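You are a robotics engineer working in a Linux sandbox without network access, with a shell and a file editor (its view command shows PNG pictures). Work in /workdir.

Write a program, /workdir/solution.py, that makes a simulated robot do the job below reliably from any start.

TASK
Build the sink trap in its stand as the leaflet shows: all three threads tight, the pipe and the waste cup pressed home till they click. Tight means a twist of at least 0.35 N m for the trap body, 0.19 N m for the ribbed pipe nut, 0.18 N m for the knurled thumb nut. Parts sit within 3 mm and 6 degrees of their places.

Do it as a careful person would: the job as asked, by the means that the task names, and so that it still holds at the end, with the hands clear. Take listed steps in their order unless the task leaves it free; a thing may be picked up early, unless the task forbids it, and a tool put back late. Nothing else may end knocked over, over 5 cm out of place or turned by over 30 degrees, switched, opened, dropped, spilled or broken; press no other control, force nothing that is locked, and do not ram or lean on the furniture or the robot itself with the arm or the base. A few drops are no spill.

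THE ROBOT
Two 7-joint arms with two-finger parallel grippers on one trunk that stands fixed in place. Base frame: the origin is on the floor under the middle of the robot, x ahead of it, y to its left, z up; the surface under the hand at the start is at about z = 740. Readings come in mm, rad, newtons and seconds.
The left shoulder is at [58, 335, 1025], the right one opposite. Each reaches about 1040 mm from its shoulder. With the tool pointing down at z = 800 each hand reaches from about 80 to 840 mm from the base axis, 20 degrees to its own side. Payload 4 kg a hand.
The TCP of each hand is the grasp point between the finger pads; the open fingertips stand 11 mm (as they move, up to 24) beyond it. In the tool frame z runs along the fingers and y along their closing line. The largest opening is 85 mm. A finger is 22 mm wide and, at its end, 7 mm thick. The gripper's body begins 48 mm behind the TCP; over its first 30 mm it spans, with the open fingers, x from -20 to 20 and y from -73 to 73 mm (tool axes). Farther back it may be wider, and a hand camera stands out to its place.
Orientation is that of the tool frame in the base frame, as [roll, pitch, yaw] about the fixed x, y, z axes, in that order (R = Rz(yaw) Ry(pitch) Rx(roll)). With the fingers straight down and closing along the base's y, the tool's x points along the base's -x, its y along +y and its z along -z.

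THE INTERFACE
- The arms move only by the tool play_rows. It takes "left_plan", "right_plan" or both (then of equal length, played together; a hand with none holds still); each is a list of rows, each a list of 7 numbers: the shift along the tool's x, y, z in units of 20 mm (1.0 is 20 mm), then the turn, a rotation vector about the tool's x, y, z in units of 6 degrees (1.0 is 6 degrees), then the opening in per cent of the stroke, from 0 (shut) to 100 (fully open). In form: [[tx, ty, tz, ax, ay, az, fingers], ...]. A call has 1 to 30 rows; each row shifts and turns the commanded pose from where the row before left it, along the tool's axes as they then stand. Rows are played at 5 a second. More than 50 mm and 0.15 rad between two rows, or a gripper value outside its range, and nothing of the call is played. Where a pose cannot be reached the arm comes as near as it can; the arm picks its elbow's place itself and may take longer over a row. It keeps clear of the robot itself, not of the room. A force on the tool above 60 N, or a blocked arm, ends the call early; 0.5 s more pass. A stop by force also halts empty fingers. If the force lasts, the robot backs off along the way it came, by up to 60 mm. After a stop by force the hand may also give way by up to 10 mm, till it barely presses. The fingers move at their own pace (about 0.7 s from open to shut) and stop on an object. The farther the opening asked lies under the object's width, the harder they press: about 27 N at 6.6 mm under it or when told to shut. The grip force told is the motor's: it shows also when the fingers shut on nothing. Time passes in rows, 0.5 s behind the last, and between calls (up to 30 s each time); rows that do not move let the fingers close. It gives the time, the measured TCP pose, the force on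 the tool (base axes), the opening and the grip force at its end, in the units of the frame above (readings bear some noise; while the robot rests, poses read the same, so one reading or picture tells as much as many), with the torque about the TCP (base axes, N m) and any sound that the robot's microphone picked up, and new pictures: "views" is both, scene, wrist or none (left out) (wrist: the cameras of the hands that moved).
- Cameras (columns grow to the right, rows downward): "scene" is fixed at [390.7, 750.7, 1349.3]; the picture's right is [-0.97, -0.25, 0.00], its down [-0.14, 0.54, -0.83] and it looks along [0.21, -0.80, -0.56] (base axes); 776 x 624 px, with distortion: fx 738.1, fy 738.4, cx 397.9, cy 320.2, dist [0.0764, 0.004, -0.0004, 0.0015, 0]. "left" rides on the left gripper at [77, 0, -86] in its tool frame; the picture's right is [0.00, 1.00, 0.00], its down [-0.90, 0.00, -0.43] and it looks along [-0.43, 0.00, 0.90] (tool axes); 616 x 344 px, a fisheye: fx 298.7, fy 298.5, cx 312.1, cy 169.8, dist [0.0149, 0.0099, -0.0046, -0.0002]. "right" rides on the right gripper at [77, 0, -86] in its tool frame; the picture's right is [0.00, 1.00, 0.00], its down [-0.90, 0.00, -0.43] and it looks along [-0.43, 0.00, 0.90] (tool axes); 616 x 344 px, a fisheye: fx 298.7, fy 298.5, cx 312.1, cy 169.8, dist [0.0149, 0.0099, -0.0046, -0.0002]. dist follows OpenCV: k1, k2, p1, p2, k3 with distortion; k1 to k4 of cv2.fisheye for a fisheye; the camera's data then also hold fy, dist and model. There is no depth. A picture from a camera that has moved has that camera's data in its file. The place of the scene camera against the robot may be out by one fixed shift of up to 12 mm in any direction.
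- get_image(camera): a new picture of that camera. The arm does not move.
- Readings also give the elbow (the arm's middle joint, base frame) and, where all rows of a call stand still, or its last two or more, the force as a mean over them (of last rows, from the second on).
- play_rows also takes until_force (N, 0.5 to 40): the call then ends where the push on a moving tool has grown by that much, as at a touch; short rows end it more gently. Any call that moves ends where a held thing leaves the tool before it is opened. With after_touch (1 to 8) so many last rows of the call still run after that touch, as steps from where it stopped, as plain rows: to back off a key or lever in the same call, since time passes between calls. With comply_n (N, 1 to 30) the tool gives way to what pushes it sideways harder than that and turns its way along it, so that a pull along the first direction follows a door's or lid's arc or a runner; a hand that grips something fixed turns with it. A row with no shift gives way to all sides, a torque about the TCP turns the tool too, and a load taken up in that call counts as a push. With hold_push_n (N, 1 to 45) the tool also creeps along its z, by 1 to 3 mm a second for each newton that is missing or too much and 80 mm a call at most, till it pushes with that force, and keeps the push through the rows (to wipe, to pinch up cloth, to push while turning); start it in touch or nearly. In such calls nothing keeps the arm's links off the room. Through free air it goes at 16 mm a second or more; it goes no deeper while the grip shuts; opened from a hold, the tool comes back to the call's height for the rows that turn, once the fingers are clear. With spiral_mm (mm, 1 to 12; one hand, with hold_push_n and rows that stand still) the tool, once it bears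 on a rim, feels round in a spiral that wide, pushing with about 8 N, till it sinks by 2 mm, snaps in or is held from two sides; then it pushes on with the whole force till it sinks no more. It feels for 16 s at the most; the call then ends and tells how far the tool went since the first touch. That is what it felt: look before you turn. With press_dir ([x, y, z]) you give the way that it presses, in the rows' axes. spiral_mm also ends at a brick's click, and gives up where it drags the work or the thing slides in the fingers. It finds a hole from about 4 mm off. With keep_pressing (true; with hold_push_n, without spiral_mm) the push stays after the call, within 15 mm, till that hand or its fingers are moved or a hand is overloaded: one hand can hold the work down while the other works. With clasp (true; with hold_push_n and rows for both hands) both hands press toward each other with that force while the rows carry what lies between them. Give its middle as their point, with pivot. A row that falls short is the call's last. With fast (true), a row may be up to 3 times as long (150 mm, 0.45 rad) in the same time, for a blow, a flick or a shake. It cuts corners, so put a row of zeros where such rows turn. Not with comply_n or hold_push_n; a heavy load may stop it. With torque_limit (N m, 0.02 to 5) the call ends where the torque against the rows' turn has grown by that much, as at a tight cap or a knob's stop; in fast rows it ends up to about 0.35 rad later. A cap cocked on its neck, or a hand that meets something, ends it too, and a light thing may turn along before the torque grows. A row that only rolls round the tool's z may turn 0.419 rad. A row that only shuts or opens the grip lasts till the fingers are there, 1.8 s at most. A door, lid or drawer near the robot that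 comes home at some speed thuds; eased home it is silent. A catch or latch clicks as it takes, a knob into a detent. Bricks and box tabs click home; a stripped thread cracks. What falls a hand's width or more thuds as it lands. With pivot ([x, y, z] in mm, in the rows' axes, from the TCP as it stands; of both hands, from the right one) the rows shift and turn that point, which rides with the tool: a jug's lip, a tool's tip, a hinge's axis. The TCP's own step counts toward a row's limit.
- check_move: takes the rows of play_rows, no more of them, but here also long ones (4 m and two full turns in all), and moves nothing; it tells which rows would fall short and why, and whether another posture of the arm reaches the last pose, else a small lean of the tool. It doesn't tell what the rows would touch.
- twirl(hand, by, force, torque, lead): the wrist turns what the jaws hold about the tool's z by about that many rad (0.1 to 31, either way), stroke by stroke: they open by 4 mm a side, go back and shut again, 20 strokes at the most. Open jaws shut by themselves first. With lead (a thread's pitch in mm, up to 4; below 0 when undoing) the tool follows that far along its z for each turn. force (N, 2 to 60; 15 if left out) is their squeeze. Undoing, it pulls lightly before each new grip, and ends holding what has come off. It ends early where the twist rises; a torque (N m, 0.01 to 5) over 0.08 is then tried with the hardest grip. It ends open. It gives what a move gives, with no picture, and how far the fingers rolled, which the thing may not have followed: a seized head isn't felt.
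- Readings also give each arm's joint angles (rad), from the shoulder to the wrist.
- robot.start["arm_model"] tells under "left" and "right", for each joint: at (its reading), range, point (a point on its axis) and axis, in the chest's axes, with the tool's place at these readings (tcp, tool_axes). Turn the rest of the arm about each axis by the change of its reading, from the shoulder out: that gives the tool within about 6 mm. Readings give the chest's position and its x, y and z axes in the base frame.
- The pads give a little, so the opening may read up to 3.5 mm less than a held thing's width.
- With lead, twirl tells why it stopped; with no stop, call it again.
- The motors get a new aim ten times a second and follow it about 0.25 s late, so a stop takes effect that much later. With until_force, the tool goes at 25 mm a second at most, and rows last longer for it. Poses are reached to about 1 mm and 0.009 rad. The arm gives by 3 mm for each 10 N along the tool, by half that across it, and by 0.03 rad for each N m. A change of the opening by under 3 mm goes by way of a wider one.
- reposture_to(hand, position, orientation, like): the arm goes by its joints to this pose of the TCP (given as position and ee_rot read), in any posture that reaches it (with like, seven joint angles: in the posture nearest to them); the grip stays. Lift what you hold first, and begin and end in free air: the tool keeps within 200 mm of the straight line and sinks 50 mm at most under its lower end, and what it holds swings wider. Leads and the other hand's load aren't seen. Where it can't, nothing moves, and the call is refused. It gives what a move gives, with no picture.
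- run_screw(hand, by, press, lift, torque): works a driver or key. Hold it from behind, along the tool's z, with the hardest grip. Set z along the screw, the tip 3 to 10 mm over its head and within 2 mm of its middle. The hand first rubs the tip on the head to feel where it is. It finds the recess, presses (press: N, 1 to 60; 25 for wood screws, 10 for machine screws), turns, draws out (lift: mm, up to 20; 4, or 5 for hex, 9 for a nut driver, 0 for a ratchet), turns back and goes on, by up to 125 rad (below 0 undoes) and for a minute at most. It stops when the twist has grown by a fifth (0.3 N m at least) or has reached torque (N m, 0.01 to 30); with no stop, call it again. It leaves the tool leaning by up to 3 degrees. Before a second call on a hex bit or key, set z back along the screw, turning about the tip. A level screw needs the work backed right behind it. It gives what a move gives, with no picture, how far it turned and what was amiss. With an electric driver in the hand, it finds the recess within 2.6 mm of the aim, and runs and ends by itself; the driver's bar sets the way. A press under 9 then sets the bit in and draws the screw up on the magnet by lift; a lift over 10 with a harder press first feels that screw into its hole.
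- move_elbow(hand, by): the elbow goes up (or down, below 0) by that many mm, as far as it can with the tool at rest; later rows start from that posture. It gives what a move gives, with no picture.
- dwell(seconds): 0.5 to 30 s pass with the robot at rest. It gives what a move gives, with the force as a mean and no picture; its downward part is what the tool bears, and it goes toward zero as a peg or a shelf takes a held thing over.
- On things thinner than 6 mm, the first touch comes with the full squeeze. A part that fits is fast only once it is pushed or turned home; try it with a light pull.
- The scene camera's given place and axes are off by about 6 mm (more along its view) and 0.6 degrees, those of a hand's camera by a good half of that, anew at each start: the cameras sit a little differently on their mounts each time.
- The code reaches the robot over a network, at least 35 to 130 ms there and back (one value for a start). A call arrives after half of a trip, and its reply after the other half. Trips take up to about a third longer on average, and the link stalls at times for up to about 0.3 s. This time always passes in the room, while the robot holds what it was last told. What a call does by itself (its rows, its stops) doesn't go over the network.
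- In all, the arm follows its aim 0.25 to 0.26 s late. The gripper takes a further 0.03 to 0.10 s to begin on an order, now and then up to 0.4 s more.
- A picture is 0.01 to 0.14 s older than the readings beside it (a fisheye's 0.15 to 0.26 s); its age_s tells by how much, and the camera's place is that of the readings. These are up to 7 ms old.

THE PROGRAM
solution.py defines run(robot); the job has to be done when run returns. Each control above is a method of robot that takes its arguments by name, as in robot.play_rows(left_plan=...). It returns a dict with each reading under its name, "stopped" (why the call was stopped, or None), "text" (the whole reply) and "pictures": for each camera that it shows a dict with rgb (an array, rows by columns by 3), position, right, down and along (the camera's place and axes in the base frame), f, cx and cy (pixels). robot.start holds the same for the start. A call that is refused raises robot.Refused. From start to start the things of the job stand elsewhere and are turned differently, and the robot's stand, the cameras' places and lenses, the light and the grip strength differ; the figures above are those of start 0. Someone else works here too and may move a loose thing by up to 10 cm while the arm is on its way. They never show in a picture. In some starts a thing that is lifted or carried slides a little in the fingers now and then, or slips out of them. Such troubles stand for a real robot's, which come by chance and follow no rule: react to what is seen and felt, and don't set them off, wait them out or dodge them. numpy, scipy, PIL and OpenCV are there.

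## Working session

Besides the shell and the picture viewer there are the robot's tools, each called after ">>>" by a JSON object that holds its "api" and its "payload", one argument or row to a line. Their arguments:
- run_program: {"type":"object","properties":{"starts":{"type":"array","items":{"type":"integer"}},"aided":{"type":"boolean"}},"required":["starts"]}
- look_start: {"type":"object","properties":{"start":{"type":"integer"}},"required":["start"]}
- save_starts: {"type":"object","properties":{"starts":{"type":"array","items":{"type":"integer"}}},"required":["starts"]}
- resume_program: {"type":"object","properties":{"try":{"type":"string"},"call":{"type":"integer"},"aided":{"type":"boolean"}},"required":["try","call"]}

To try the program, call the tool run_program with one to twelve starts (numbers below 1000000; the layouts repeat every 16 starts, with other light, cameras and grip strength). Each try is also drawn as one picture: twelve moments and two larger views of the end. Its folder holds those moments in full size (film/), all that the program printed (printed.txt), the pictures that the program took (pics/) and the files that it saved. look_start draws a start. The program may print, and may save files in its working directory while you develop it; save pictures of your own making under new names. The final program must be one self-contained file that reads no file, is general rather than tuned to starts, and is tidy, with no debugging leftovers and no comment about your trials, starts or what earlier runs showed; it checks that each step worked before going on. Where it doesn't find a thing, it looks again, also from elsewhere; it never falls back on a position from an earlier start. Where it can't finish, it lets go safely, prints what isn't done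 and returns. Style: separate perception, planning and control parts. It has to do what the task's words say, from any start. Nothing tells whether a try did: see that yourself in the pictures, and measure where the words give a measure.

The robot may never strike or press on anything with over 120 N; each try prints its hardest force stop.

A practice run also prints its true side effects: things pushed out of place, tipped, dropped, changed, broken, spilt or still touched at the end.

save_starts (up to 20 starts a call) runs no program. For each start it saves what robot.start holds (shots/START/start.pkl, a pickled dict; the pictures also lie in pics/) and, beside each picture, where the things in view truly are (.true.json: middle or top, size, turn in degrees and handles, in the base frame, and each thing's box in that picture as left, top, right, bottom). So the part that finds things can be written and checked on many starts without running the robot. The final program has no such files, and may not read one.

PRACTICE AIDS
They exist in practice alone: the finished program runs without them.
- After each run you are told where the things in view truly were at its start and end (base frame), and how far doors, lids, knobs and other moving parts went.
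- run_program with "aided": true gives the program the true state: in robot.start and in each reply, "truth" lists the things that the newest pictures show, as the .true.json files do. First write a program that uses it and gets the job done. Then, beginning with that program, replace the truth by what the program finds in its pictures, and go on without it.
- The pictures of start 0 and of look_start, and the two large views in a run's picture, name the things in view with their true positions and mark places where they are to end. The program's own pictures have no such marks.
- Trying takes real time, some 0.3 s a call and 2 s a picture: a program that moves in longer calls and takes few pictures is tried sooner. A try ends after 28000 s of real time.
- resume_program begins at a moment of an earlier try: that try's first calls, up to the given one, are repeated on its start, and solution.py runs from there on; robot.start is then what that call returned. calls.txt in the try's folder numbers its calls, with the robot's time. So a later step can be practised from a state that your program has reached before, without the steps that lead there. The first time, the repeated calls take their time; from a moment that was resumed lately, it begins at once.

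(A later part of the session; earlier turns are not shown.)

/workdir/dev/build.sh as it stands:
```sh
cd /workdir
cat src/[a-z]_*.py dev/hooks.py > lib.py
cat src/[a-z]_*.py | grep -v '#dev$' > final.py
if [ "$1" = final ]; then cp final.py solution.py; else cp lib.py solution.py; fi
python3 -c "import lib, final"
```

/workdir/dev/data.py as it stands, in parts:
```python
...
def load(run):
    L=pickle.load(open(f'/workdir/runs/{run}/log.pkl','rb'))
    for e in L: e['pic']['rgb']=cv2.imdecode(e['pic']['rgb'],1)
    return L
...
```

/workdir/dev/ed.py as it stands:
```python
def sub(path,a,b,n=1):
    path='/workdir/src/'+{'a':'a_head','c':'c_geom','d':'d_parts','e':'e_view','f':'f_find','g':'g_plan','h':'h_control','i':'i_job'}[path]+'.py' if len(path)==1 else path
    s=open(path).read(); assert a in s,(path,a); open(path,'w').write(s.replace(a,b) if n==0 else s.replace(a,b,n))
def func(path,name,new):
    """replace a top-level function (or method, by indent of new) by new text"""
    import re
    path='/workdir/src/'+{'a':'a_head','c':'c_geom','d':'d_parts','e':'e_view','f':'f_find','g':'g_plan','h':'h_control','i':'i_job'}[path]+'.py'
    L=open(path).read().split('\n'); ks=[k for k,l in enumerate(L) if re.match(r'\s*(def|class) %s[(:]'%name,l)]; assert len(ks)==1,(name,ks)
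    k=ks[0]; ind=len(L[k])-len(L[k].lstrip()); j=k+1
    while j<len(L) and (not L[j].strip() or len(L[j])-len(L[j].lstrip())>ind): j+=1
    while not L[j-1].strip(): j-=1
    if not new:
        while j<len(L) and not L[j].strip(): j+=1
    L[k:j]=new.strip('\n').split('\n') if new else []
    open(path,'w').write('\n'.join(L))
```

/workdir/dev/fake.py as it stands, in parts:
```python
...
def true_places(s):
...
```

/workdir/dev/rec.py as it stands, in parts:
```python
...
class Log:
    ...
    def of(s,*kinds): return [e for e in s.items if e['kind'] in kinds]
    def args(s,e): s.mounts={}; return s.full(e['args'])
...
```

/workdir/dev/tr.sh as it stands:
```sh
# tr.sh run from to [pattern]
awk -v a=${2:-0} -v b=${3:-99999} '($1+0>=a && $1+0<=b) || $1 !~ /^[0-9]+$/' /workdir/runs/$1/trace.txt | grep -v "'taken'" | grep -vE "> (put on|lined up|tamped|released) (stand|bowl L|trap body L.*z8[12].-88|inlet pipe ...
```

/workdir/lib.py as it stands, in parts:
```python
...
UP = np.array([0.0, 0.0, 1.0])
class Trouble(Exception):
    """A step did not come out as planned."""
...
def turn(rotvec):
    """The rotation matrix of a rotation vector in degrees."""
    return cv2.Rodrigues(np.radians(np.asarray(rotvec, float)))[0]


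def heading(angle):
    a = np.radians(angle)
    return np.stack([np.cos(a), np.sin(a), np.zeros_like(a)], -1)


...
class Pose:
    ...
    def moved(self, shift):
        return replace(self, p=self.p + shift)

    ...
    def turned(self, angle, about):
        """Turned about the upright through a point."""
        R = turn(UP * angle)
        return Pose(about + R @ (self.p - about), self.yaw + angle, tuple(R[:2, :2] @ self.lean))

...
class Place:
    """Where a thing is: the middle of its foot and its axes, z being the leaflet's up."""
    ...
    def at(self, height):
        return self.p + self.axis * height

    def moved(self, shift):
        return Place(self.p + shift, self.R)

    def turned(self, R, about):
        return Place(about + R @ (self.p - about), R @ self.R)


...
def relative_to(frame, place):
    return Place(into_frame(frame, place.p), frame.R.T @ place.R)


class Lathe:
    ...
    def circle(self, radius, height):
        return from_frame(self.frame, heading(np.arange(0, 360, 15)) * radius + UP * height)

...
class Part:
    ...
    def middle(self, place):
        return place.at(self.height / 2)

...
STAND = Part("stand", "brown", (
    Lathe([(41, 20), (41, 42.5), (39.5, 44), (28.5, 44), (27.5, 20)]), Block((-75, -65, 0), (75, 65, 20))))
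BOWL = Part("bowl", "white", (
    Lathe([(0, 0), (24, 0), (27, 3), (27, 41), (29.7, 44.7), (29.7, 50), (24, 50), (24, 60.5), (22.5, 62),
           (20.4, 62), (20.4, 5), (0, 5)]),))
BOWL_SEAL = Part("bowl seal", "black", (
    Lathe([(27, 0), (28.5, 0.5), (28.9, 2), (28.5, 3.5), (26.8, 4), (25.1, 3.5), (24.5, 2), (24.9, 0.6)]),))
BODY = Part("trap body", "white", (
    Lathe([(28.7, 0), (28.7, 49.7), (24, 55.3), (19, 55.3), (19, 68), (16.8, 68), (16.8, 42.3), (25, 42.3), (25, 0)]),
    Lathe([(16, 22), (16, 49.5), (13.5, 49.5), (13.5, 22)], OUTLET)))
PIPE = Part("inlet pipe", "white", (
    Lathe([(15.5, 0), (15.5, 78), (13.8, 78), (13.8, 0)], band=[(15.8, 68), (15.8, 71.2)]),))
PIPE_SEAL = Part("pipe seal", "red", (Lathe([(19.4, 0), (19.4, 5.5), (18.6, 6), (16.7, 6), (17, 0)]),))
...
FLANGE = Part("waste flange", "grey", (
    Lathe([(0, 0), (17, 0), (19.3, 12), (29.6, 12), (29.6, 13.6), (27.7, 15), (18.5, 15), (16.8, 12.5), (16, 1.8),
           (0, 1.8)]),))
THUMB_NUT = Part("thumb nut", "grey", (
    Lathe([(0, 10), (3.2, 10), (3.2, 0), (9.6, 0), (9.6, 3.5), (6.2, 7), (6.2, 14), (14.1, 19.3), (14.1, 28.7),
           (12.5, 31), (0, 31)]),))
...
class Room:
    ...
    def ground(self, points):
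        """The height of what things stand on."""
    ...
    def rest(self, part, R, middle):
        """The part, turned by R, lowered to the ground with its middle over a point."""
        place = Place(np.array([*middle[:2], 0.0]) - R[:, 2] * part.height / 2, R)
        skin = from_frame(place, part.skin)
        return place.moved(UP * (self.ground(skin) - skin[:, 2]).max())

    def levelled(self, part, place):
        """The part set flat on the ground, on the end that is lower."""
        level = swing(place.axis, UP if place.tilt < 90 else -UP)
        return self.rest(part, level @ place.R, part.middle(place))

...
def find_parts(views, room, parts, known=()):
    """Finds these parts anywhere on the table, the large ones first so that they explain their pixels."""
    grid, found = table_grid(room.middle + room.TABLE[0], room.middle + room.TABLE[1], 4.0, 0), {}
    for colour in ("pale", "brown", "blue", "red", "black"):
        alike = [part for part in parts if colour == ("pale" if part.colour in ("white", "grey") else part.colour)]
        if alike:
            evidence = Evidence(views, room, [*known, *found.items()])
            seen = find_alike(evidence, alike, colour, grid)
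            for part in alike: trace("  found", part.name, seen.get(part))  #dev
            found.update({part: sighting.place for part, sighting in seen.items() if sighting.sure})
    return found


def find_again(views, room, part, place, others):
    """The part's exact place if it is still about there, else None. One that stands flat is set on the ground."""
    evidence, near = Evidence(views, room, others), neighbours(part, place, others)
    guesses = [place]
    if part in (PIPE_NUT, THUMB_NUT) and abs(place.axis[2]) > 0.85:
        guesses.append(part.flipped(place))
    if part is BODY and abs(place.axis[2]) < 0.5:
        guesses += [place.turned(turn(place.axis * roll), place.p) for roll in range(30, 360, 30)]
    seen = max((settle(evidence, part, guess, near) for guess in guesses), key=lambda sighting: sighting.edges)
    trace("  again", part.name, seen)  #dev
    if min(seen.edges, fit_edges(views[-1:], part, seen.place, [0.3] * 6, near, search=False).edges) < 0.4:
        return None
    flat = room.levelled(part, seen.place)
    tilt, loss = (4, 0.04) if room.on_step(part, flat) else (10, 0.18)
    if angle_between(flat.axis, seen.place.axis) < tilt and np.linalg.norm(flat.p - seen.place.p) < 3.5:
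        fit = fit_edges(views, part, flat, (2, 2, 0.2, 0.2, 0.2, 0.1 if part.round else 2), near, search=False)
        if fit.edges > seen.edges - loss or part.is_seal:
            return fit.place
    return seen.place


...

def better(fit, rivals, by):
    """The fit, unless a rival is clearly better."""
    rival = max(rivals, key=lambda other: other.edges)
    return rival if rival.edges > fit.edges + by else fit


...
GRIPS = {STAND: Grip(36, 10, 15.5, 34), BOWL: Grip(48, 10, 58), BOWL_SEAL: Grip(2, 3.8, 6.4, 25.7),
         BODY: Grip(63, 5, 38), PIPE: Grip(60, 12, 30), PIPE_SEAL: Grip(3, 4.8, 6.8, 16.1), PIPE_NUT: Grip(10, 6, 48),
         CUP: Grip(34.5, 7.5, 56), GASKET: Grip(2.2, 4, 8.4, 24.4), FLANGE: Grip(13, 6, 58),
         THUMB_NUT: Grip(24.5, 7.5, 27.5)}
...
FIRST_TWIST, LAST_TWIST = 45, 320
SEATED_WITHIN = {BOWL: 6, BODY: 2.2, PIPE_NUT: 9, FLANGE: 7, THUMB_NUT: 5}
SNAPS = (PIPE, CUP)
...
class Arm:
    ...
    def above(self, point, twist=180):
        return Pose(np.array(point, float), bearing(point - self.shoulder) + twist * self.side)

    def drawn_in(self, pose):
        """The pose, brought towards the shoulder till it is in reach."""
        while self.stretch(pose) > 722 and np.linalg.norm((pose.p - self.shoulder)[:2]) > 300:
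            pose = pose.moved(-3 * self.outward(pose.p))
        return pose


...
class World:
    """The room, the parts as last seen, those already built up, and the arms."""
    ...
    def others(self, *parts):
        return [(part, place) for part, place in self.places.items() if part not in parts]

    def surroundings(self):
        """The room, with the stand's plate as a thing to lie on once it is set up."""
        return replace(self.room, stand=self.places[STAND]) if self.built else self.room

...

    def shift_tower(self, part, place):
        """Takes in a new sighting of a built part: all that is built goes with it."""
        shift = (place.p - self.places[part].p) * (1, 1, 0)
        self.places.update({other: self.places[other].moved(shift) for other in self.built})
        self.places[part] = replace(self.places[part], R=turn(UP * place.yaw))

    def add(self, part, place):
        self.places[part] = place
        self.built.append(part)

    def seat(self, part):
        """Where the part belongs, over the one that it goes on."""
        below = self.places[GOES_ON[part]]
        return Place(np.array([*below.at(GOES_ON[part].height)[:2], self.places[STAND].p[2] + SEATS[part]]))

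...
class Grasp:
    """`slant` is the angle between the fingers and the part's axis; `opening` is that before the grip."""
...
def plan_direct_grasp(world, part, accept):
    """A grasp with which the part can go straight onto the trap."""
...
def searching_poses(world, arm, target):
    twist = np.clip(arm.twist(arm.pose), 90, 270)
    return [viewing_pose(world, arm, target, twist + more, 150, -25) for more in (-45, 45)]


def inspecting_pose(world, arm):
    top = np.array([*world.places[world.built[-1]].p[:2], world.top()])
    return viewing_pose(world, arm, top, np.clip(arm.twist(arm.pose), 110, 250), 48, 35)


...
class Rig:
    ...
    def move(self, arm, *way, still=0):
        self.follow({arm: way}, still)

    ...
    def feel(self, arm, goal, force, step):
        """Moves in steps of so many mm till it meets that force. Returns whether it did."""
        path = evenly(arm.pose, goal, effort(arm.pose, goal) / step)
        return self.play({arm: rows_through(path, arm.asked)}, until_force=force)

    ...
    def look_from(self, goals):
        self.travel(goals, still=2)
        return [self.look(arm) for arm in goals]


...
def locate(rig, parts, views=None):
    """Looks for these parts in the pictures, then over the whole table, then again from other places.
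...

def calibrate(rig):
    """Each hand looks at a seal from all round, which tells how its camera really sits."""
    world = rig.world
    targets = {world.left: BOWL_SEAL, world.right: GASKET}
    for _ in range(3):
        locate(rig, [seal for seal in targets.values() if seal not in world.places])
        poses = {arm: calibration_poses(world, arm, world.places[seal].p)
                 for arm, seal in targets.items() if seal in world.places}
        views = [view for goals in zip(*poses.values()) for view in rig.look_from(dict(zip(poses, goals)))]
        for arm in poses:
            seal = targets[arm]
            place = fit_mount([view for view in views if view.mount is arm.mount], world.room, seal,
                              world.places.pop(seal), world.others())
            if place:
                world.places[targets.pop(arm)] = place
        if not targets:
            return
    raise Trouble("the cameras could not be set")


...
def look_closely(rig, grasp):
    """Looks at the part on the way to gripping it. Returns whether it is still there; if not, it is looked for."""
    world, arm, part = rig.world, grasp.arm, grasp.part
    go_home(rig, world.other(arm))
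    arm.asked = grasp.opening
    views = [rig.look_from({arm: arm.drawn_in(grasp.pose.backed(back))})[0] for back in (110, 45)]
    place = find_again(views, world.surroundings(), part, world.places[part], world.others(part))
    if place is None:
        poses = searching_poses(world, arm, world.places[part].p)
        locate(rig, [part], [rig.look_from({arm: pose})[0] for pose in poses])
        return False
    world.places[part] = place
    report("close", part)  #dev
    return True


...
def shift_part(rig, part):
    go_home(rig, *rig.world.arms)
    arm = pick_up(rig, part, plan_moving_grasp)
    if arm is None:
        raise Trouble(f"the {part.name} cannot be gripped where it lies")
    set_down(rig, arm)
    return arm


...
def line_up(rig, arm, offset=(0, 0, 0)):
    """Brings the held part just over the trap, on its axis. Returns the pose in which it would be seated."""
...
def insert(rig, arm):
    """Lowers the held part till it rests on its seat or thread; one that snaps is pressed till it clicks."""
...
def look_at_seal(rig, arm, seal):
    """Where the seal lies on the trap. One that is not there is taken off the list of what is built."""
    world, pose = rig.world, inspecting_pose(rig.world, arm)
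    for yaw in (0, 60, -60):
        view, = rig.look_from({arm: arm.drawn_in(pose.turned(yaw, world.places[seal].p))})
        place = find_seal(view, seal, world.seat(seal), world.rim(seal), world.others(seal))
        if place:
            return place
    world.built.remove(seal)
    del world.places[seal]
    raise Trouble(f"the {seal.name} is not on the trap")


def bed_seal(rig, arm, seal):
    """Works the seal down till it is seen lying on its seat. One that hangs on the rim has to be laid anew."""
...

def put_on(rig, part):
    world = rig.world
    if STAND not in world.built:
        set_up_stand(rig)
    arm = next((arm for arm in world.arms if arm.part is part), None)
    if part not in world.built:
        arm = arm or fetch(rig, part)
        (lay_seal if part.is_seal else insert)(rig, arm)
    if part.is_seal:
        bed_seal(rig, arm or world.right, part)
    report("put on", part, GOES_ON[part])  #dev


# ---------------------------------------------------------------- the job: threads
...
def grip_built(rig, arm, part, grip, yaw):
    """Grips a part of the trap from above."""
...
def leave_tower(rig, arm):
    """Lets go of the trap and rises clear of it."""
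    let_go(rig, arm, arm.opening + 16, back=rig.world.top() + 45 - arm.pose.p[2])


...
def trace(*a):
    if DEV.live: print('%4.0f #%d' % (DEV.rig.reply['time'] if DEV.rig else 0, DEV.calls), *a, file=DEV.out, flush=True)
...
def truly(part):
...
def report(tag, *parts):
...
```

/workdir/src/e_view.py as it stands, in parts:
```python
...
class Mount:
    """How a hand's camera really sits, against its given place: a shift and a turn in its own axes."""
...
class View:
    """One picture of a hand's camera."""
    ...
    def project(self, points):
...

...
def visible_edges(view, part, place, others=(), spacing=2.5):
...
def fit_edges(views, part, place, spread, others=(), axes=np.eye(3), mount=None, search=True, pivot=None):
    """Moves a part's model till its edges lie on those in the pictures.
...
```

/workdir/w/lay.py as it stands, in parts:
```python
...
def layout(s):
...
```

View /workdir/runs/049_start113/film.png

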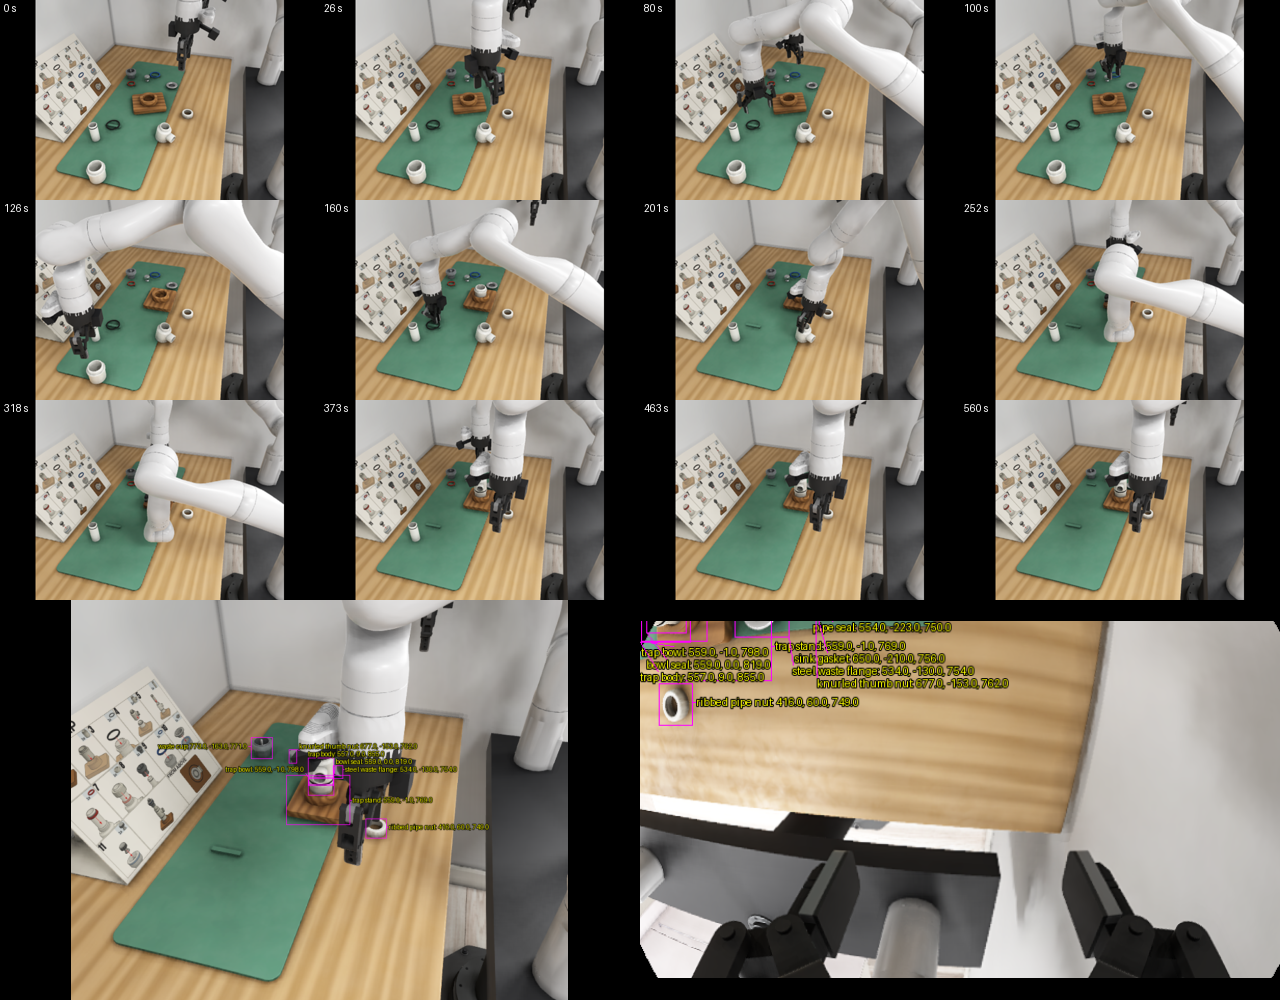

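```bash
cd /workdir; ls runs/049_start113/pics | grep png | tail -22 | tr '\n' ' '; cat runs/049_start113/pics/006_left.json; cat > w/v4.py <<'EOF'
import sys; sys.path.insert(0,'/workdir/dev')
from rec import *
from fake import true_places
import json,glob,os
room,P=true_places(1)
w=World(); w.room=room; w.places=dict(P); w.places[STAND]=Place(np.array([559,-1,747.]),turn(UP*91)); w.built=[STAND]
for p in (BOWL,BOWL_SEAL,BODY,PIPE): w.add(p,w.seat(p))
w.site=Place(w.places[STAND].p,turn(UP*105))
for z,t in ((747,0),(746,0),(745,0),(747,3),(746,5)):
    w.places[PIPE_SEAL]=Place(np.array([554,-223,z*1.]),turn([t,0,0]))
    g=plan_direct_grasp(w,PIPE_SEAL,lambda *a:True); print(z,t,g and (g.arm.name,g.pose,g.slant))
def view(f):
    d=json.load(open(f)); d['rgb']=cv2.imread(f[:-5]+'.png')[...,::-1]
    v=View(d,Mount(),None,85); 
    cam=Place(np.array([77,0,-86.]),np.array([[0,1,0],[-.9026,0,-.4305],[-.4305,0,.9026]]).T)
    R=v.given.R@cam.R.T; v.tool=Place(v.given.p-R@cam.p,R); return v
fs=sorted(glob.glob('runs/049_start113/pics/*_[lr]*.json'))[-8:]
vs=[view(f) for f in fs]
lib.trace=print
print(find_parts(vs,w.surroundings(),[PIPE_SEAL],w.others(PIPE_SEAL)))
EOF
python3 w/v4.py
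```

```text
130_left.png 132_left.png 139_left.png 163_right.png 200_right.png 217_right.png 228_right.png 235_left.png 237_left.png 249_left.png 260_right.png 262_right.png 264_right.png 266_right.png 287_left.png 288_right.png 291_left.png 292_right.png 302_left.png 303_right.png 305_left.png 306_right.png {"position": [689.3, 118.1, 1135.5], "right": [-0.1581, -0.9852, -0.0669], "down": [-0.9862, 0.1542, 0.0595], "along": [-0.0484, 0.0754, -0.996], "f": 298.7, "cx": 312.1, "cy": 169.8, "fy": 298.5, "dist": [0.0149, 0.0099, -0.0046, -0.0002], "model": "fisheye", "age_s": 0.229}747 0 ('right', P([ 558.2 -238.6  771.5] y-165 l[0. 0.]), 0)
746 0 None
745 0 None
747 3 ('right', P([ 569.6 -228.5  772. ] y-105 l[0. 3.]), 0)
746 5 ('right', P([ 561.1 -210.7  772.4] y-30 l[3. 3.]), 3)
  found pipe seal None
{}
```

```bash
cd /workdir; cat dev/x_drop.py; cat > w/v5.py <<'EOF'
import sys; sys.path.insert(0,'/workdir/dev')
from rec import *
import json,glob,os
def view(f,op=44):
    d=json.load(open(f)); d['rgb']=cv2.imread(f[:-5]+'.png')[...,::-1]
    v=View(d,Mount(),None,op); 
    cam=Place(np.array([77,0,-86.]),np.array([[0,1,0],[-.9026,0,-.4305],[-.4305,0,.9026]]).T)
    R=v.given.R@cam.R.T; v.tool=Place(v.given.p-R@cam.p,R); return v
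def toppled(seat):
    for way,tilt,rise in itertools.product(range(0,360,20),(55,80),(0,)):
        R=turn(heading(way+90)*tilt); yield Place(seat.at(22-(tilt<60)*0)-R[:,2]*15.5,R)
def test(v,flange,name,others=()):
    fl=fit_edges([v],FLANGE,flange,(3,3,.3,.3,.3,.1),[(THUMB_NUT,Place(flange.p+UP*9))]); flange=fl.place
    up=[fit_edges([v],THUMB_NUT,Place(flange.p+UP*9),(w,w,.3,.3,.3,.1),[(FLANGE,flange)],search=w>1) for w in (3,.8)]
    t=time.time()
    fits=sorted((fit_edges([v],THUMB_NUT,g,(2,2,1.5,6,6,.1),[(FLANGE,flange)]) for g in toppled(flange)),key=lambda f:-f.edges)
    print(name,'flange %.2f'%fl.edges,'up',['%.2f'%u.edges for u in up],(up[0].place.p-flange.p)[:2],'top',[('%.2f t%.0f'%(f.edges,f.place.tilt),THUMB_NUT.middle(f.place)-flange.p) for f in fits[:2]],'%.1fs'%(time.time()-t),flush=True)
    return fits[0].place
if __name__=='__main__':
  ims=[]
  for n in (593,617,643,677,715,757,788,824):
    v=view(f'runs/049_start112/pics/{n}_right.json'); p=test(v,Place(np.array([561,1,960.])),n)
    im=v.rgb.copy(); im=cv2.resize(im,None,fx=3,fy=3,interpolation=cv2.INTER_CUBIC)
    for q in visible_edges(v,THUMB_NUT,p,spacing=1.2).pixels: cv2.circle(im,tuple(np.int32(q*3+1)),1,(255,0,0),-1)
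    c=np.int32(v.project(p.p)*3); ims.append(np.pad(im,((200,200),(200,200),(0,0)))[c[1]+50:c[1]+350,c[0]+50:c[0]+350])
  cv2.imwrite('w/o.png',np.vstack([np.hstack(ims[:4]),np.hstack(ims[4:])])[...,::-1])
  for run in sorted(glob.glob('runs/048_*')):
    L=Log(os.path.basename(run))
    for e in [e for e in L.of('find_upright') if e['args'][1][1]=='thumb nut'][:1]:
        v,part,place,others,_=L.args(e); test(v,dict(others)[FLANGE],run)
EOF
OMP_NUM_THREADS=1 python3 w/v5.py
```

```text
def drop(rig, part, rnd):
    w = rig.world; arm = fetch(rig, part); p0 = arm.pose.p
    for _ in range(50):
        spot = w.site.p + (p0 - w.site.p) * rnd.uniform(0.35, 1.0) + rnd.normal(size=3) * 30; spot[2] = rnd.uniform(880, 980)
        goal = Pose(spot, arm.above(spot).yaw, tuple(heading(rnd.uniform(0, 360))[:2] * rnd.choice([10, 35, 50])))
        if arm.reaches(goal, 25) and w.clearance(arm, goal, 85, now=True) > 25 and min(np.linalg.norm((o.middle(q) - spot)[:2]) - o.span for o, q in w.others()) > 35: break
    else: goal = arm.pose.moved(UP * 100)
    rig.travel({arm: goal}); arm.part = None; trace('DROP', part.name, goal)
    rig.fingers(arm, 85); rig.wait(2); go_home(rig, arm)
def regain(rig, part):
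    w = rig.world; arm = next((a for a in w.arms if a.part is part), None) or fetch(rig, part)
    rig.move(arm, arm.pose, still=2); rig.wait(1); report('REGAINED', part); set_down(rig, arm)
    print('ok', part.name, end='; ')
def _run(robot):
    rig = Rig(robot, World()); rnd = np.random.default_rng(int(abs(robot.start['left_position'][0]) * 10))
    attempt(rig, 'stock', take_stock, ()); attempt(rig, 'stand', set_up_stand, ())
    parts = [BOWL, BODY, PIPE, PIPE_NUT, CUP, FLANGE, THUMB_NUT, [BOWL_SEAL, PIPE_SEAL, GASKET][rnd.integers(3)]]
    for k in rnd.permutation(8):
        if rig.reply['time'] > 1150: break
        empty_hands(rig)
        if attempt(rig, 'drop ' + parts[k].name, drop, (parts[k], rnd)):
            if not attempt(rig, 'regain ' + parts[k].name, regain, (parts[k],)): print('LOST', parts[k].name)
def attempt(rig, aim, step, arguments):
    for _ in range(3):
        try:
            trace("==", aim); step(rig, *arguments); return True
        except (Trouble, rig.robot.Refused) as trouble:
            print(f"{aim}: {trouble}.")
            recover(rig)
            if 'nowhere' in str(trouble): return False
    return False
593 flange 0.73 up ['0.53', '0.54'] [ 0.9 -0. ] top [('0.50 t47', array([ 4.1,  2.9, 21.7])), ('0.50 t48', array([ 2.9,  4.2, 22. ]))] 1.1s
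617 flange 0.59 up ['0.38', '0.45'] [1.9 2.3] top [('0.55 t54', array([ 1.2,  0.6, 22.3])), ('0.51 t80', array([ 0.5, -0.4, 22. ]))] 1.3s
643 flange 0.59 up ['0.39', '0.37'] [5.1 1.3] top [('0.57 t77', array([-1.3,  0.1, 22.2])), ('0.50 t54', array([-1.1, -1.1, 22.3]))] 1.2s
677 flange 0.56 up ['0.44', '0.36'] [ 2.3 -0.9] top [('0.63 t59', array([-0. , -0.5, 21.9])), ('0.58 t80', array([-0.1, -0.9, 22.2]))] 1.2s
715 flange 0.51 up ['0.38', '0.32'] [ 4.3 -1.7] top [('0.58 t56', array([-0.5, -1.1, 21.6])), ('0.49 t85', array([ 1.4, -0.3, 22.2]))] 1.2s
757 flange 0.54 up ['0.45', '0.29'] [-1.1 -3.3] top [('0.59 t57', array([-0. , -1.1, 21.6])), ('0.48 t59', array([ 1. , -2.3, 22.4]))] 1.2s
788 flange 0.54 up ['0.42', '0.32'] [ 2.6 -2.6] top [('0.62 t55', array([ 1.3, -0.3, 21.9])), ('0.57 t80', array([ 0.5, -1.2, 22.1]))] 1.2s
824 flange 0.33 up ['0.29', '0.33'] [1.  4.9] top [('0.50 t83', array([-1.3, -0.3, 22.1])), ('0.46 t82', array([ 1.9,  0.7, 21.5]))] 1.2s
runs/048_start100 flange 0.76 up ['0.83', '0.83'] [0.8 0.4] top [('0.65 t46', array([-5.1, -1.5, 22.9])), ('0.55 t48', array([-5.6, -0.2, 23.1]))] 0.7s
runs/048_start101 flange 0.77 up ['0.88', '0.87'] [-0.4  0. ] top [('0.57 t51', array([-6.2, -2.8, 23. ])), ('0.52 t80', array([-1.2, -2.9, 22.7]))] 0.7s
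runs/048_start103 flange 0.64 up ['0.73', '0.72'] [-0.3 -0.1] top [('0.46 t81', array([ 1.3,  1.1, 22.2])), ('0.45 t50', array([-5.8, -0.4, 22.5]))] 0.7s
runs/048_start104 flange 0.69 up ['0.82', '0.81'] [-0.2  0.4] top [('0.44 t54', array([-0.8, -5.9, 23.1])), ('0.42 t48', array([-3.1,  4.1, 22.1]))] 0.7s
runs/048_start105 flange 0.68 up ['0.82', '0.81'] [0.8 0.6] top [('0.49 t51', array([-2.8, -5.2, 22.9])), ('0.47 t51', array([-5.5, -1.7, 22.9]))] 0.6s
runs/048_start106 flange 0.70 up ['0.79', '0.79'] [-0.2  0.5] top [('0.43 t53', array([-6.4, -0.2, 23.1])), ('0.43 t53', array([-0.2, -5.9, 23.2]))] 0.7s
runs/048_start107 flange 0.73 up ['0.84', '0.84'] [-0.2  0.3] top [('0.52 t53', array([-6.5, -0.9, 22.9])), ('0.52 t52', array([-0.1, -6.1, 23.2]))] 0.6s
runs/048_start109 flange 0.69 up ['0.83', '0.83'] [-0.1 -0.2] top [('0.51 t53', array([-6.4, -1.4, 23.1])), ('0.50 t47', array([-5.5, -0. , 22.4]))] 0.8s
runs/048_start110 flange 0.63 up ['0.77', '0.75'] [0.2 0.6] top [('0.50 t47', array([-5.6, -1.7, 22.7])), ('0.44 t51', array([-6. , -0.2, 22.8]))] 0.8s
runs/048_start96 flange 0.76 up ['0.82', '0.82'] [-0.7 -0.2] top [('0.42 t52', array([-6. ,  0.2, 22.5])), ('0.41 t53', array([-1. , -2.6, 22.2]))] 0.8s
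runs/048_start97 flange 0.78 up ['0.84', '0.84'] [-0.2  0.2] top [('0.58 t52', array([-6.5, -0.3, 23.2])), ('0.49 t53', array([-6.2,  1.2, 23.2]))] 0.8s
runs/048_start98 flange 0.71 up ['0.88', '0.88'] [0.4 0.1] top [('0.45 t48', array([-4.9,  1.1, 22.6])), ('0.44 t53', array([ 0.3, -6.1, 23. ]))] 0.9s
```

View /workdir/w/o.png

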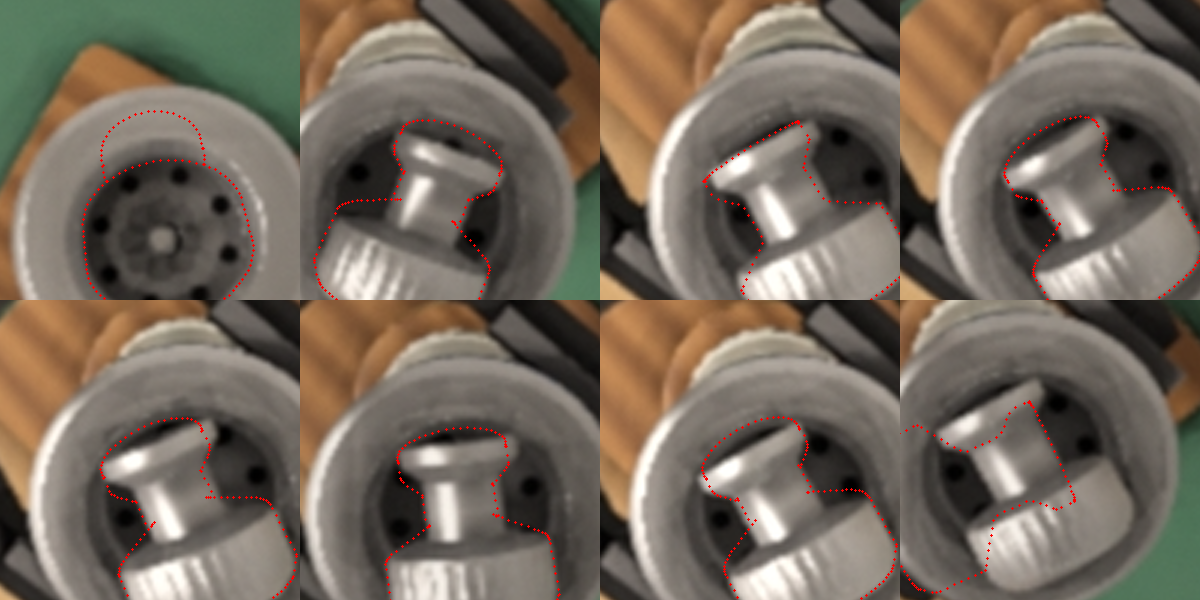

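```bash
cd /workdir; grep -H -A1 "upright thumb nut" runs/0[34][4-8]_*/trace.txt | grep -A1 -E "edges 0\.[456]" | cut -c1-190; grep -H "upright" runs/048_*/trace.txt | sed -E 's/.*upright ([a-z ]+) \[.*edges ([0-9.]+).*/\2 \1/' | sort -n | head -24 | tr '\n' ';'
```

```text
runs/034_start21/trace.txt: 970 #518   upright thumb nut [ 2.6  2.3 -0. ] yaw 0.0 edges 0.46/37
runs/034_start21/trace.txt- 970 #518   > tower thumb nut L([428.2  45.  962. ] t0.0 y15) err [3.2 1.  2.5] T(425 44 z955-995 t79 y170)
--
runs/034_start21/trace.txt:1037 #544   upright thumb nut [1.8 2.8 0. ] yaw 0.0 edges 0.46/37
runs/034_start21/trace.txt-1037 #544   > tower thumb nut L([430.   47.8 962. ] t0.0 y15) err [3.  3.8 2.5] T(427 44 z952-999 t74 y-168)
--
runs/034_start21/trace.txt:1099 #566   upright thumb nut [2.5 0.2 0. ] yaw -0.0 edges 0.48/38
runs/034_start21/trace.txt-1099 #566   > tower thumb nut L([432.5  48.  962. ] t0.0 y15) err [2.5 4.  1.5] T(430 44 z953-999 t75 y-167)
--
runs/034_start21/trace.txt:1164 #592   upright thumb nut [ 2.7 -0.4  0. ] yaw 0.0 edges 0.50/37
runs/034_start21/trace.txt-1164 #592   > tower thumb nut L([435.3  47.6 962. ] t0.0 y15) err [2.3 4.6 1.5] T(433 43 z953-999 t75 y-168)
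--
runs/037_start64/trace.txt:1030 #582   upright thumb nut [-0.6 -0.5  0. ] yaw -0.0 edges 0.63/38
runs/037_start64/trace.txt-1030 #582   > tower thumb nut L([557.1  -2.5 969. ] t0.0 y-0) err [-0.9 -0.5  0.5] T(558 -2 z969-1000 t1 y110)
--
runs/037_start64/trace.txt:1216 #653   upright thumb nut [ 0.7 -0.3 -0. ] yaw -0.0 edges 0.68/38
runs/037_start64/trace.txt-1216 #653   > tower thumb nut L([558.1  -3.5 963. ] t0.0 y-20) err [ 0.1 -1.5  0.5] T(558 -2 z963-994 t0 y96)
--
runs/037_start67/trace.txt: 907 #488   upright thumb nut [1.1 0.3 0. ] yaw -0.0 edges 0.61/38
runs/037_start67/trace.txt- 907 #488   > tower thumb nut L([396.6   0.1 962. ] t0.0 y60) err [0.6 1.1 0.5] T(396 -1 z962-993 t1 y95)
--
runs/037_start67/trace.txt:1120 #577   upright thumb nut [ 1.7 -0.5 -0. ] yaw 0.0 edges 0.64/38
runs/037_start67/trace.txt-1120 #577   > tower thumb nut L([397.   -0.3 956. ] t0.0 y32) err [ 3.  -0.3  0.5] T(394 0 z956-987 t0 y86)
--
runs/048_start103/trace.txt:1144 #645   upright thumb nut [ 0.9 -0.6 -0. ] yaw -0.0 edges 0.64/38
runs/048_start103/trace.txt-1144 #645   > tower thumb nut L([ 424.4 -119.9  956. ] t0.0 y17) err [-0.6 -0.9  0.5] T(425 -119 z956-987 t0 y-156)
--
runs/048_start110/trace.txt:1206 #648   upright thumb nut [ 1.  -0.6 -0. ] yaw -0.0 edges 0.68/37
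runs/048_start110/trace.txt-1206 #648   > tower thumb nut L([529.8  -0.7 963. ] t0.0 y116) err [-0.2  0.3  0.5] T(530 -1 z963-994 t0 y113)
0.41 trap body;0.45 trap body;0.49 waste cup;0.51 inlet pipe;0.51 waste cup;0.52 bowl;0.52 inlet pipe;0.52 inlet pipe;0.52 stand;0.52 trap body;0.53 inlet pipe;0.53 inlet pipe;0.53 stand;0.53 stand;0.53 trap body;0.53 waste cup;0.54 inlet pipe;0.54 inlet pipe;0.54 waste cup;0.55 bowl;0.55 inlet pipe;0.55 inlet pipe;0.55 stand;0.55 trap body;
```

```bash
cd /workdir; cat > w/e4.py <<'EOF'
import sys; sys.path.insert(0,'/workdir/dev')
from ed import *
sub('g','FLANGE: 7, THUMB_NUT: 5}','FLANGE: 7, THUMB_NUT: 3.4}')
sub('d','''    def levelled(self, part, place):''','''    def unsunk(self, part, place):
        """The part, raised if it has been seen a little under the ground."""
        sunk = self.rest(part, place.R, part.middle(place)).p[2] - place.p[2]
        return place.moved(UP * sunk) if 0 < sunk < 5 else place

    def levelled(self, part, place):''')
sub('f','found.update({part: sighting.place for part, sighting in seen.items() if sighting.sure})',
 'found.update({part: room.unsunk(part, sighting.place) for part, sighting in seen.items() if sighting.sure})')
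sub('f','''        if fit.edges > seen.edges - loss or part.is_seal:
            return fit.place
    return seen.place
''','''        if fit.edges > seen.edges - loss or part.is_seal:
            return room.unsunk(part, fit.place)
    return room.unsunk(part, seen.place) if part.is_seal else seen.place
''')
sub('f','''def better(fit, rivals, by):''','''def find_thumb_nut(views, standing, flange):
    """Two fits of a thumb nut let go over the flange: standing on its stud, and toppled in the basin."""
    others, turns = [(FLANGE, flange)], [turn(heading(way) * 72) for way in range(0, 360, 20)]
    toppled = [fit_edges(views, THUMB_NUT, Place(flange.at(22) - R[:, 2] * THUMB_NUT.height / 2, R),
                         (2, 2, 1, 5, 5, 0.1), others) for R in turns]
    return (fit_edges(views, THUMB_NUT, standing, (2, 2, 0.3, 0.3, 0.3, 0.1), others),
            max(toppled, key=lambda fit: fit.edges))


def better(fit, rivals, by):''')
sub('i','''    if place is None:
        poses = searching_poses(world, arm, world.places[part].p)
        locate(rig, [part], [rig.look_from({arm: pose})[0] for pose in poses])
        return False
''','''    if place is None:
        look_around(rig, arm, part)
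        return False
''')
sub('i','''def calibrate(rig):''','''def look_around(rig, arm, part):
    """Looks for a part anew, first about where it was last seen."""
    poses = searching_poses(rig.world, arm, rig.world.places[part].p)
    locate(rig, [part], [rig.look_from({arm: pose})[0] for pose in poses])


def calibrate(rig):''')
sub('i','''    if arm is None:
        raise Trouble(f"the {part.name} cannot be gripped where it lies")
''','''    if arm is None:
        look_around(rig, rig.world.nearer_arm(part), part)
        raise Trouble(f"the {part.name} cannot be gripped where it lies")
''')
sub('g','''    def shift_tower(self''','''    def nearer_arm(self, part):
        return self.left if self.places[part].p[1] > 0 else self.right

    def shift_tower(self''')
sub('i','''def put_on(rig, part):''','''def check_thumb_nut(rig, arm):
    """Looks whether the thumb nut has stayed on its stud. If not, it is a loose part again."""
    world, pose, views = rig.world, inspecting_pose(rig.world, arm), []
    for yaw, enough in ((0, 0.6), (60, 0.58), (-60, 0.52)):
        views += rig.look_from({arm: arm.drawn_in(pose.turned(yaw, world.places[FLANGE].p))})
        standing, toppled = find_thumb_nut(views, world.places[THUMB_NUT], world.places[FLANGE])
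        trace("  thumb nut", standing, toppled, truly(THUMB_NUT))  #dev
        if standing.edges > max(enough, toppled.edges):
            return
    world.take_off(THUMB_NUT, toppled.place if toppled.edges > 0.48 else None)
    raise Trouble("the thumb nut has fallen off its stud")


def put_on(rig, part):''')
sub('i','''        bed_seal(rig, arm or world.right, part)
''','''        bed_seal(rig, arm or world.right, part)
    if part is THUMB_NUT:
        check_thumb_nut(rig, arm or world.right)
''')
sub('i','''    world.built.remove(seal)
    del world.places[seal]
''','''    world.take_off(seal)
''')
sub('i','''            world.built.remove(seal)
            world.places[seal] = place
''','''            world.take_off(seal, place)
''')
sub('g','''    def seat(self, part):''','''    def take_off(self, part, place=None):
        """Notes that a part is not built in after all, and where it lies if that is known."""
        self.built.remove(part)
        del self.places[part]
        if place:
            self.places[part] = place

    def seat(self, part):''')
EOF
python3 w/e4.py; sh dev/build.sh; cat dev/x_bed.py; sh dev/tr.sh 048_start100 820 850; cat > dev/x_topple.py <<'EOF'

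def topple(rig, off):
    w = rig.world; arm = next(a for a in w.arms if a.part)
    seated = line_up(rig, arm, off)
    rig.feel(arm, seated, force=4, step=2); trace('gap', arm.pose.p[2] - seated.p[2] - 6)
    w.add(THUMB_NUT, Place(w.seat(THUMB_NUT).at(6))); leave_tower(rig, arm); report('toppled?', THUMB_NUT)
def refetch(rig):
    w = rig.world; arm = w.right
    grip_built(rig, arm, THUMB_NUT, GRIPS[THUMB_NUT], arm.above(w.places[THUMB_NUT].p).yaw)
    arm.part = THUMB_NUT; arm.hold = relative_to(arm.pose, w.places[THUMB_NUT]); arm.grasp = Grasp(arm, THUMB_NUT, arm.pose, arm.hold, 0, 44, GRIPS[THUMB_NUT]); w.take_off(THUMB_NUT); rig.move(arm, arm.pose.moved(UP * 35))
def steps():
    yield 'restore', restore, ()
    for k, off in enumerate([(4.5, 0, 0), (-4.5, 0, 0), (0, 4.5, 0), (-3, -3.5, 0)]):
        if k: yield 'refetch', refetch, ()
        yield 'topple', topple, (off,)
        yield 'put on', put_on, (THUMB_NUT,)
EOF
python3 dev/restore.py 048_start100 455 dev/x_topple.py
```

```text
def run(robot):
    DEV.live = True; DEV.out = open('trace.txt', 'w')
    rig = Rig(Counting(robot), World()); restore(rig); w = rig.world; arm = w.right; seal = PIPE_SEAL
    arm.part = None; arm.asked = 19; w.add(seal, w.seat(seal))
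    try: attempt(rig, 'seal', put_on, (seal,))
    except Exception: trace(traceback.format_exc())
    print(open('trace.txt').read()[-3500:])
 820 #448 again thumb nut L([540.6 -368.9 747.9] t1.2 y0) a1387 s0.78 e0.80
 820 #448 > close thumb nut L([540.6 -369.2 747.] t0.0 y0) err [-0.4 -1.2 0.5] T(541 -368 z747-778 t0 y70)
 826 #451 gripped thumb nut 28.0 25.6 [0.2 -0.5 -0.2] [0.1 0.6 0.3]
 827 #452 > lifted thumb nut L([540.3 -370.3 782.8] t0.3 y0) err [-0.7 -0.2 0.3] T(541 -370 z783-814 t1 y69)
 831 #455 in hand thumb nut [-0.3 0.3 0.1] [-0. -0.6 -0.] edges 0.70 -> 0.70
 831 #455 upright waste flange [0.4 0.6 -0.] yaw 0.0 edges 0.74/146
 831 #455 > tower waste flange L([559.7 -1.2 960.] t0.0 y30) err [-0.3 -1.2 0.5] T(560 0 z960-975 t0 y-72)
 833 #456 > lined up thumb nut L([559.7 -1.3 982.6] t0.3 y30) err [-0.3 -0.4 0.1] T(560 -1 z982-1014 t2 y100)
 833 #456 > lined up waste flange L([559.7 -1.2 960.] t0.0 y30) err [-0.3 -1.2 0.5] T(560 0 z960-975 t0 y-72)
 835 #457 ! ['heard: pop']
 835 #457 first touch [0.6 -0.1 5.8] [0.6 -0.3 1.5] ['heard: pop']
 835 #457 inserted thumb nut gap -0.2 [0.6 -0.3 1.5] ['heard: pop']
 837 #459 > put on thumb nut L([559.7 -1.2 969.] t0.0 y30) err [-0.3 -1.2 0.5] T(560 0 z969-1000 t0 y100)
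 837 #459 > put on waste flange L([559.7 -1.2 960.] t0.0 y30) err [-0.3 -1.2 0.5] T(560 0 z960-975 t0 y-72)
 837 #459 == tighten the thumb nut
[('left', None), ('right', 'thumb nut')] ['stand', 'bowl', 'bowl seal', 'trap body', 'inlet pipe', 'pipe seal', 'pipe nut', 'waste cup', 'sink gasket', 'waste flange']
```

```bash
cd /workdir; for r in runs/048_start* runs/037_start*; do echo "$r: $(grep -E "  ! .*heard|== (put on the (inlet|waste|thumb)|tighten the (thumb|pipe)|press)" $r/trace.txt | sed -E "s/^ *([0-9]+) #[0-9]+ +/\1 /; s/== (put on the|tighten the)?//; s/! \['heard: ([a-z, ]+)'.*/<\1>/" | tr '\n' ' ' | sed 's/  */ /g')"; done | cut -c1-330
```

```text
runs/048_start100: 389 inlet pipe 420 <snap> 555 pipe nut 708 waste cup 736 <snap> 785 waste flange 814 thumb nut 835 <pop> 837 thumb nut 886 <snap> 1108 press the snaps home 
runs/048_start101: 425 inlet pipe 462 <snap> 546 pipe nut 680 waste cup 717 <snap> 719 <pop> 763 waste flange 790 <snap> 792 thumb nut 816 thumb nut 1062 press the snaps home 
runs/048_start103: 411 inlet pipe 438 <snap> 533 pipe nut 666 waste cup 698 <snap> 741 waste flange 776 thumb nut 870 <thud> 878 thumb nut 933 thumb nut 1141 press the snaps home 
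runs/048_start104: 404 inlet pipe 503 <snap> 608 pipe nut 764 waste cup 797 waste cup 867 <snap> 915 waste flange 945 thumb nut 972 thumb nut 1188 press the snaps home 
runs/048_start105: 489 inlet pipe 525 <snap> 633 pipe nut 776 waste cup 812 <snap> 863 waste flange 897 thumb nut 932 thumb nut 1149 press the snaps home 
runs/048_start106: 376 inlet pipe 406 <snap> 505 pipe nut 647 waste cup 678 <snap> 727 waste flange 759 thumb nut 778 <thud> 788 thumb nut 852 thumb nut 1054 thumb nut 1080 thumb nut 1295 press the snaps home 
runs/048_start107: 498 inlet pipe 533 <snap> 681 pipe nut 833 waste cup 866 <snap> 915 waste flange 947 thumb nut 973 thumb nut 1189 press the snaps home 
runs/048_start109: 386 inlet pipe 418 <snap> 512 pipe nut 666 waste cup 693 <snap, pop> 695 <snap> 736 waste flange 766 thumb nut 873 thumb nut 1080 press the snaps home 
runs/048_start110: 440 inlet pipe 473 <snap> 561 pipe nut 720 waste cup 757 <snap> 805 waste flange 840 thumb nut 957 thumb nut 1203 press the snaps home 
runs/048_start96: 390 inlet pipe 482 <snap> 570 pipe nut 716 waste cup 792 <snap> 844 waste flange 876 thumb nut 960 thumb nut 1160 press the snaps home 
runs/048_start97: 390 inlet pipe 420 <snap> 542 pipe nut 693 waste cup 725 <snap> 772 waste flange 803 thumb nut 838 thumb nut 1044 press the snaps home 
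runs/048_start98: 414 inlet pipe 453 <snap> 590 pipe nut 747 waste cup 784 <snap> 840 waste flange 878 thumb nut 899 <thud> 908 thumb nut 959 <thud> 969 thumb nut 1076 thumb nut 1095 thumb nut 1335 press the snaps home 
runs/037_start64: 398 inlet pipe 468 <snap> 670 pipe nut 820 waste cup 898 <snap> 939 waste flange 970 thumb nut 1001 thumb nut 1212 press the snaps home 
runs/037_start66: 386 inlet pipe 423 <snap> 556 pipe nut 697 waste cup 730 <snap> 776 waste flange 808 thumb nut 843 thumb nut 1061 press the snaps home 
runs/037_start67: 437 inlet pipe 470 <snap> 588 pipe nut 728 waste cup 768 <snap> 814 waste flange 842 thumb nut 875 <pop> 877 thumb nut 917 <snap> 1117 press the snaps home 
runs/037_start70: 408 inlet pipe 440 <snap> 600 pipe nut 737 waste cup 765 <snap> 809 waste flange 839 thumb nut 866 thumb nut 1072 press the snaps home 
runs/037_start71: 398 inlet pipe 434 <snap> 
runs/037_start72: 385 inlet pipe 482 <snap> 599 pipe nut 734 waste cup 772 <snap> 811 waste flange 841 thumb nut 870 thumb nut 1074 press the snaps home 
runs/037_start73: 431 inlet pipe 470 <snap> 594 pipe nut 749 waste cup 787 <snap> 837 waste flange 869 thumb nut 902 thumb nut 1114 press the snaps home 
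runs/037_start74: 384 inlet pipe 414 <snap> 538 pipe nut 672 waste cup 709 <snap, pop> 712 <snap> 751 waste flange 772 <thud> 781 waste flange 814 waste flange 822 waste flange 
runs/037_start76: 406 inlet pipe 437 <snap> 519 <pop> 610 pipe nut 747 waste cup 782 <snap, snap> 825 waste flange 854 thumb nut 883 thumb nut 1111 press the snaps home 
runs/037_start77: 483 inlet pipe 523 <snap> 
runs/037_start78: 382 inlet pipe 417 <snap> 516 pipe nut 671 waste cup 703 <snap> 744 waste flange 782 thumb nut 876 thumb nut 1085 press the snaps home 
runs/037_start79: 406 inlet pipe 439 <snap> 562 pipe nut 706 waste cup 735 <snap> 772 waste flange 794 waste flange 841 waste flange 892 thumb nut 913 thumb nut 1144 press the snaps home 
```

>>> {"api": "resume_program", "payload": {
  "try": "048_start100",
  "call": 455,
  "aided": true
}}

```text
start 100: the program ran to its end; ended at 843 s after 10 calls; force stops 0; side effects: none; picture: runs/050_start100/film.png
truly, at the start (base frame, mm): trap stand middle [559.0, -164.0, 769.0], turned 84.0 degrees; trap bowl middle [720.0, -40.0, 778.0], turned 6.0 degrees; bowl seal middle [657.0, 128.0, 756.0], turned -91.0 degrees; pipe seal middle [693.0, -183.0, 757.0], turned -91.0 degrees; sink gasket middle [597.0, -302.0, 756.0], turned -91.0 degrees; steel waste flange middle [467.0, -339.0, 754.0], turned -104.0 degrees; trap body middle [540.0, 193.0, 781.0], turned -22.0 degrees; inlet pipe middle [710.0, 230.0, 786.0], turned -153.0 degrees; ribbed pipe nut middle [435.0, 28.0, 754.0], turned 168.0 degrees; waste cup middle [705.0, -390.0, 771.0], turned -22.0 degrees; knurled thumb nut middle [541.0, -368.0, 762.0], turned 70.0 degrees; green drying board middle [605.0, -32.0, 747.0], turned -91.0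 degrees
truly, at the end (base frame, mm): trap stand middle [561.0, -1.0, 769.0], turned 90.0 degrees; trap bowl middle [560.0, -1.0, 798.0], turned -28.0 degrees; bowl seal middle [560.0, -1.0, 819.0], turned -163.0 degrees; pipe seal middle [560.0, -1.0, 892.0], turned -59.0 degrees; sink gasket middle [560.0, -1.0, 970.0], turned -59.0 degrees; steel waste flange middle [560.0, 0.0, 967.0], turned -72.0 degrees; trap body middle [562.0, -11.0, 855.0], turned -77.0 degrees; inlet pipe middle [560.0, -1.0, 904.0], turned -168.0 degrees; ribbed pipe nut middle [560.0, -1.0, 890.0], turned 124.0 degrees; waste cup middle [560.0, -1.0, 951.0], turned -37.0 degrees; knurled thumb nut middle [547.0, -6.0, 983.0], turned 106.0 degrees; green drying board middle [605.0, -32.0, 747.0], turned -91.0 degrees; sink trap leaflet middle [883.0, -14.0, 873.0], turned -89.0 degrees; linen tray middle [570.0, 690.0, 754.0], turned -90.0 degrees
                   ~~~~~~~~~~~~~~^^^^^^^^^^^^^^^^^^^^^^^^^^^^^^^^^^^^^^^^^^^^^^^^^^^^^^
  File "solution.py", line 2426, in g
    finally: record(name, args=args, out=plain(out))
             ~~~~~~^^^^^^^^^^^^^^^^^^^^^^^^^^^^^^^^^
  File "solution.py", line 2419, in record
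    with open('log.pkl', 'ab') as f: pickle.dump(dict(kind=kind, call=DEV.calls, truth=dict(DEV.truth), **k), f)
                                     ~~~~~~~~~~~^^^^^^^^^^^^^^^^^^^^^^^^^^^^^^^^^^^^^^^^^^^^^^^^^^^^^^^^^^^^^^^^
_pickle.PicklingError: Can't pickle <class '<run_path>.Fit'>: import of module '<run_path>' failed

time 842.7 cpu 2 calls 10 pics 2 MB 118
```

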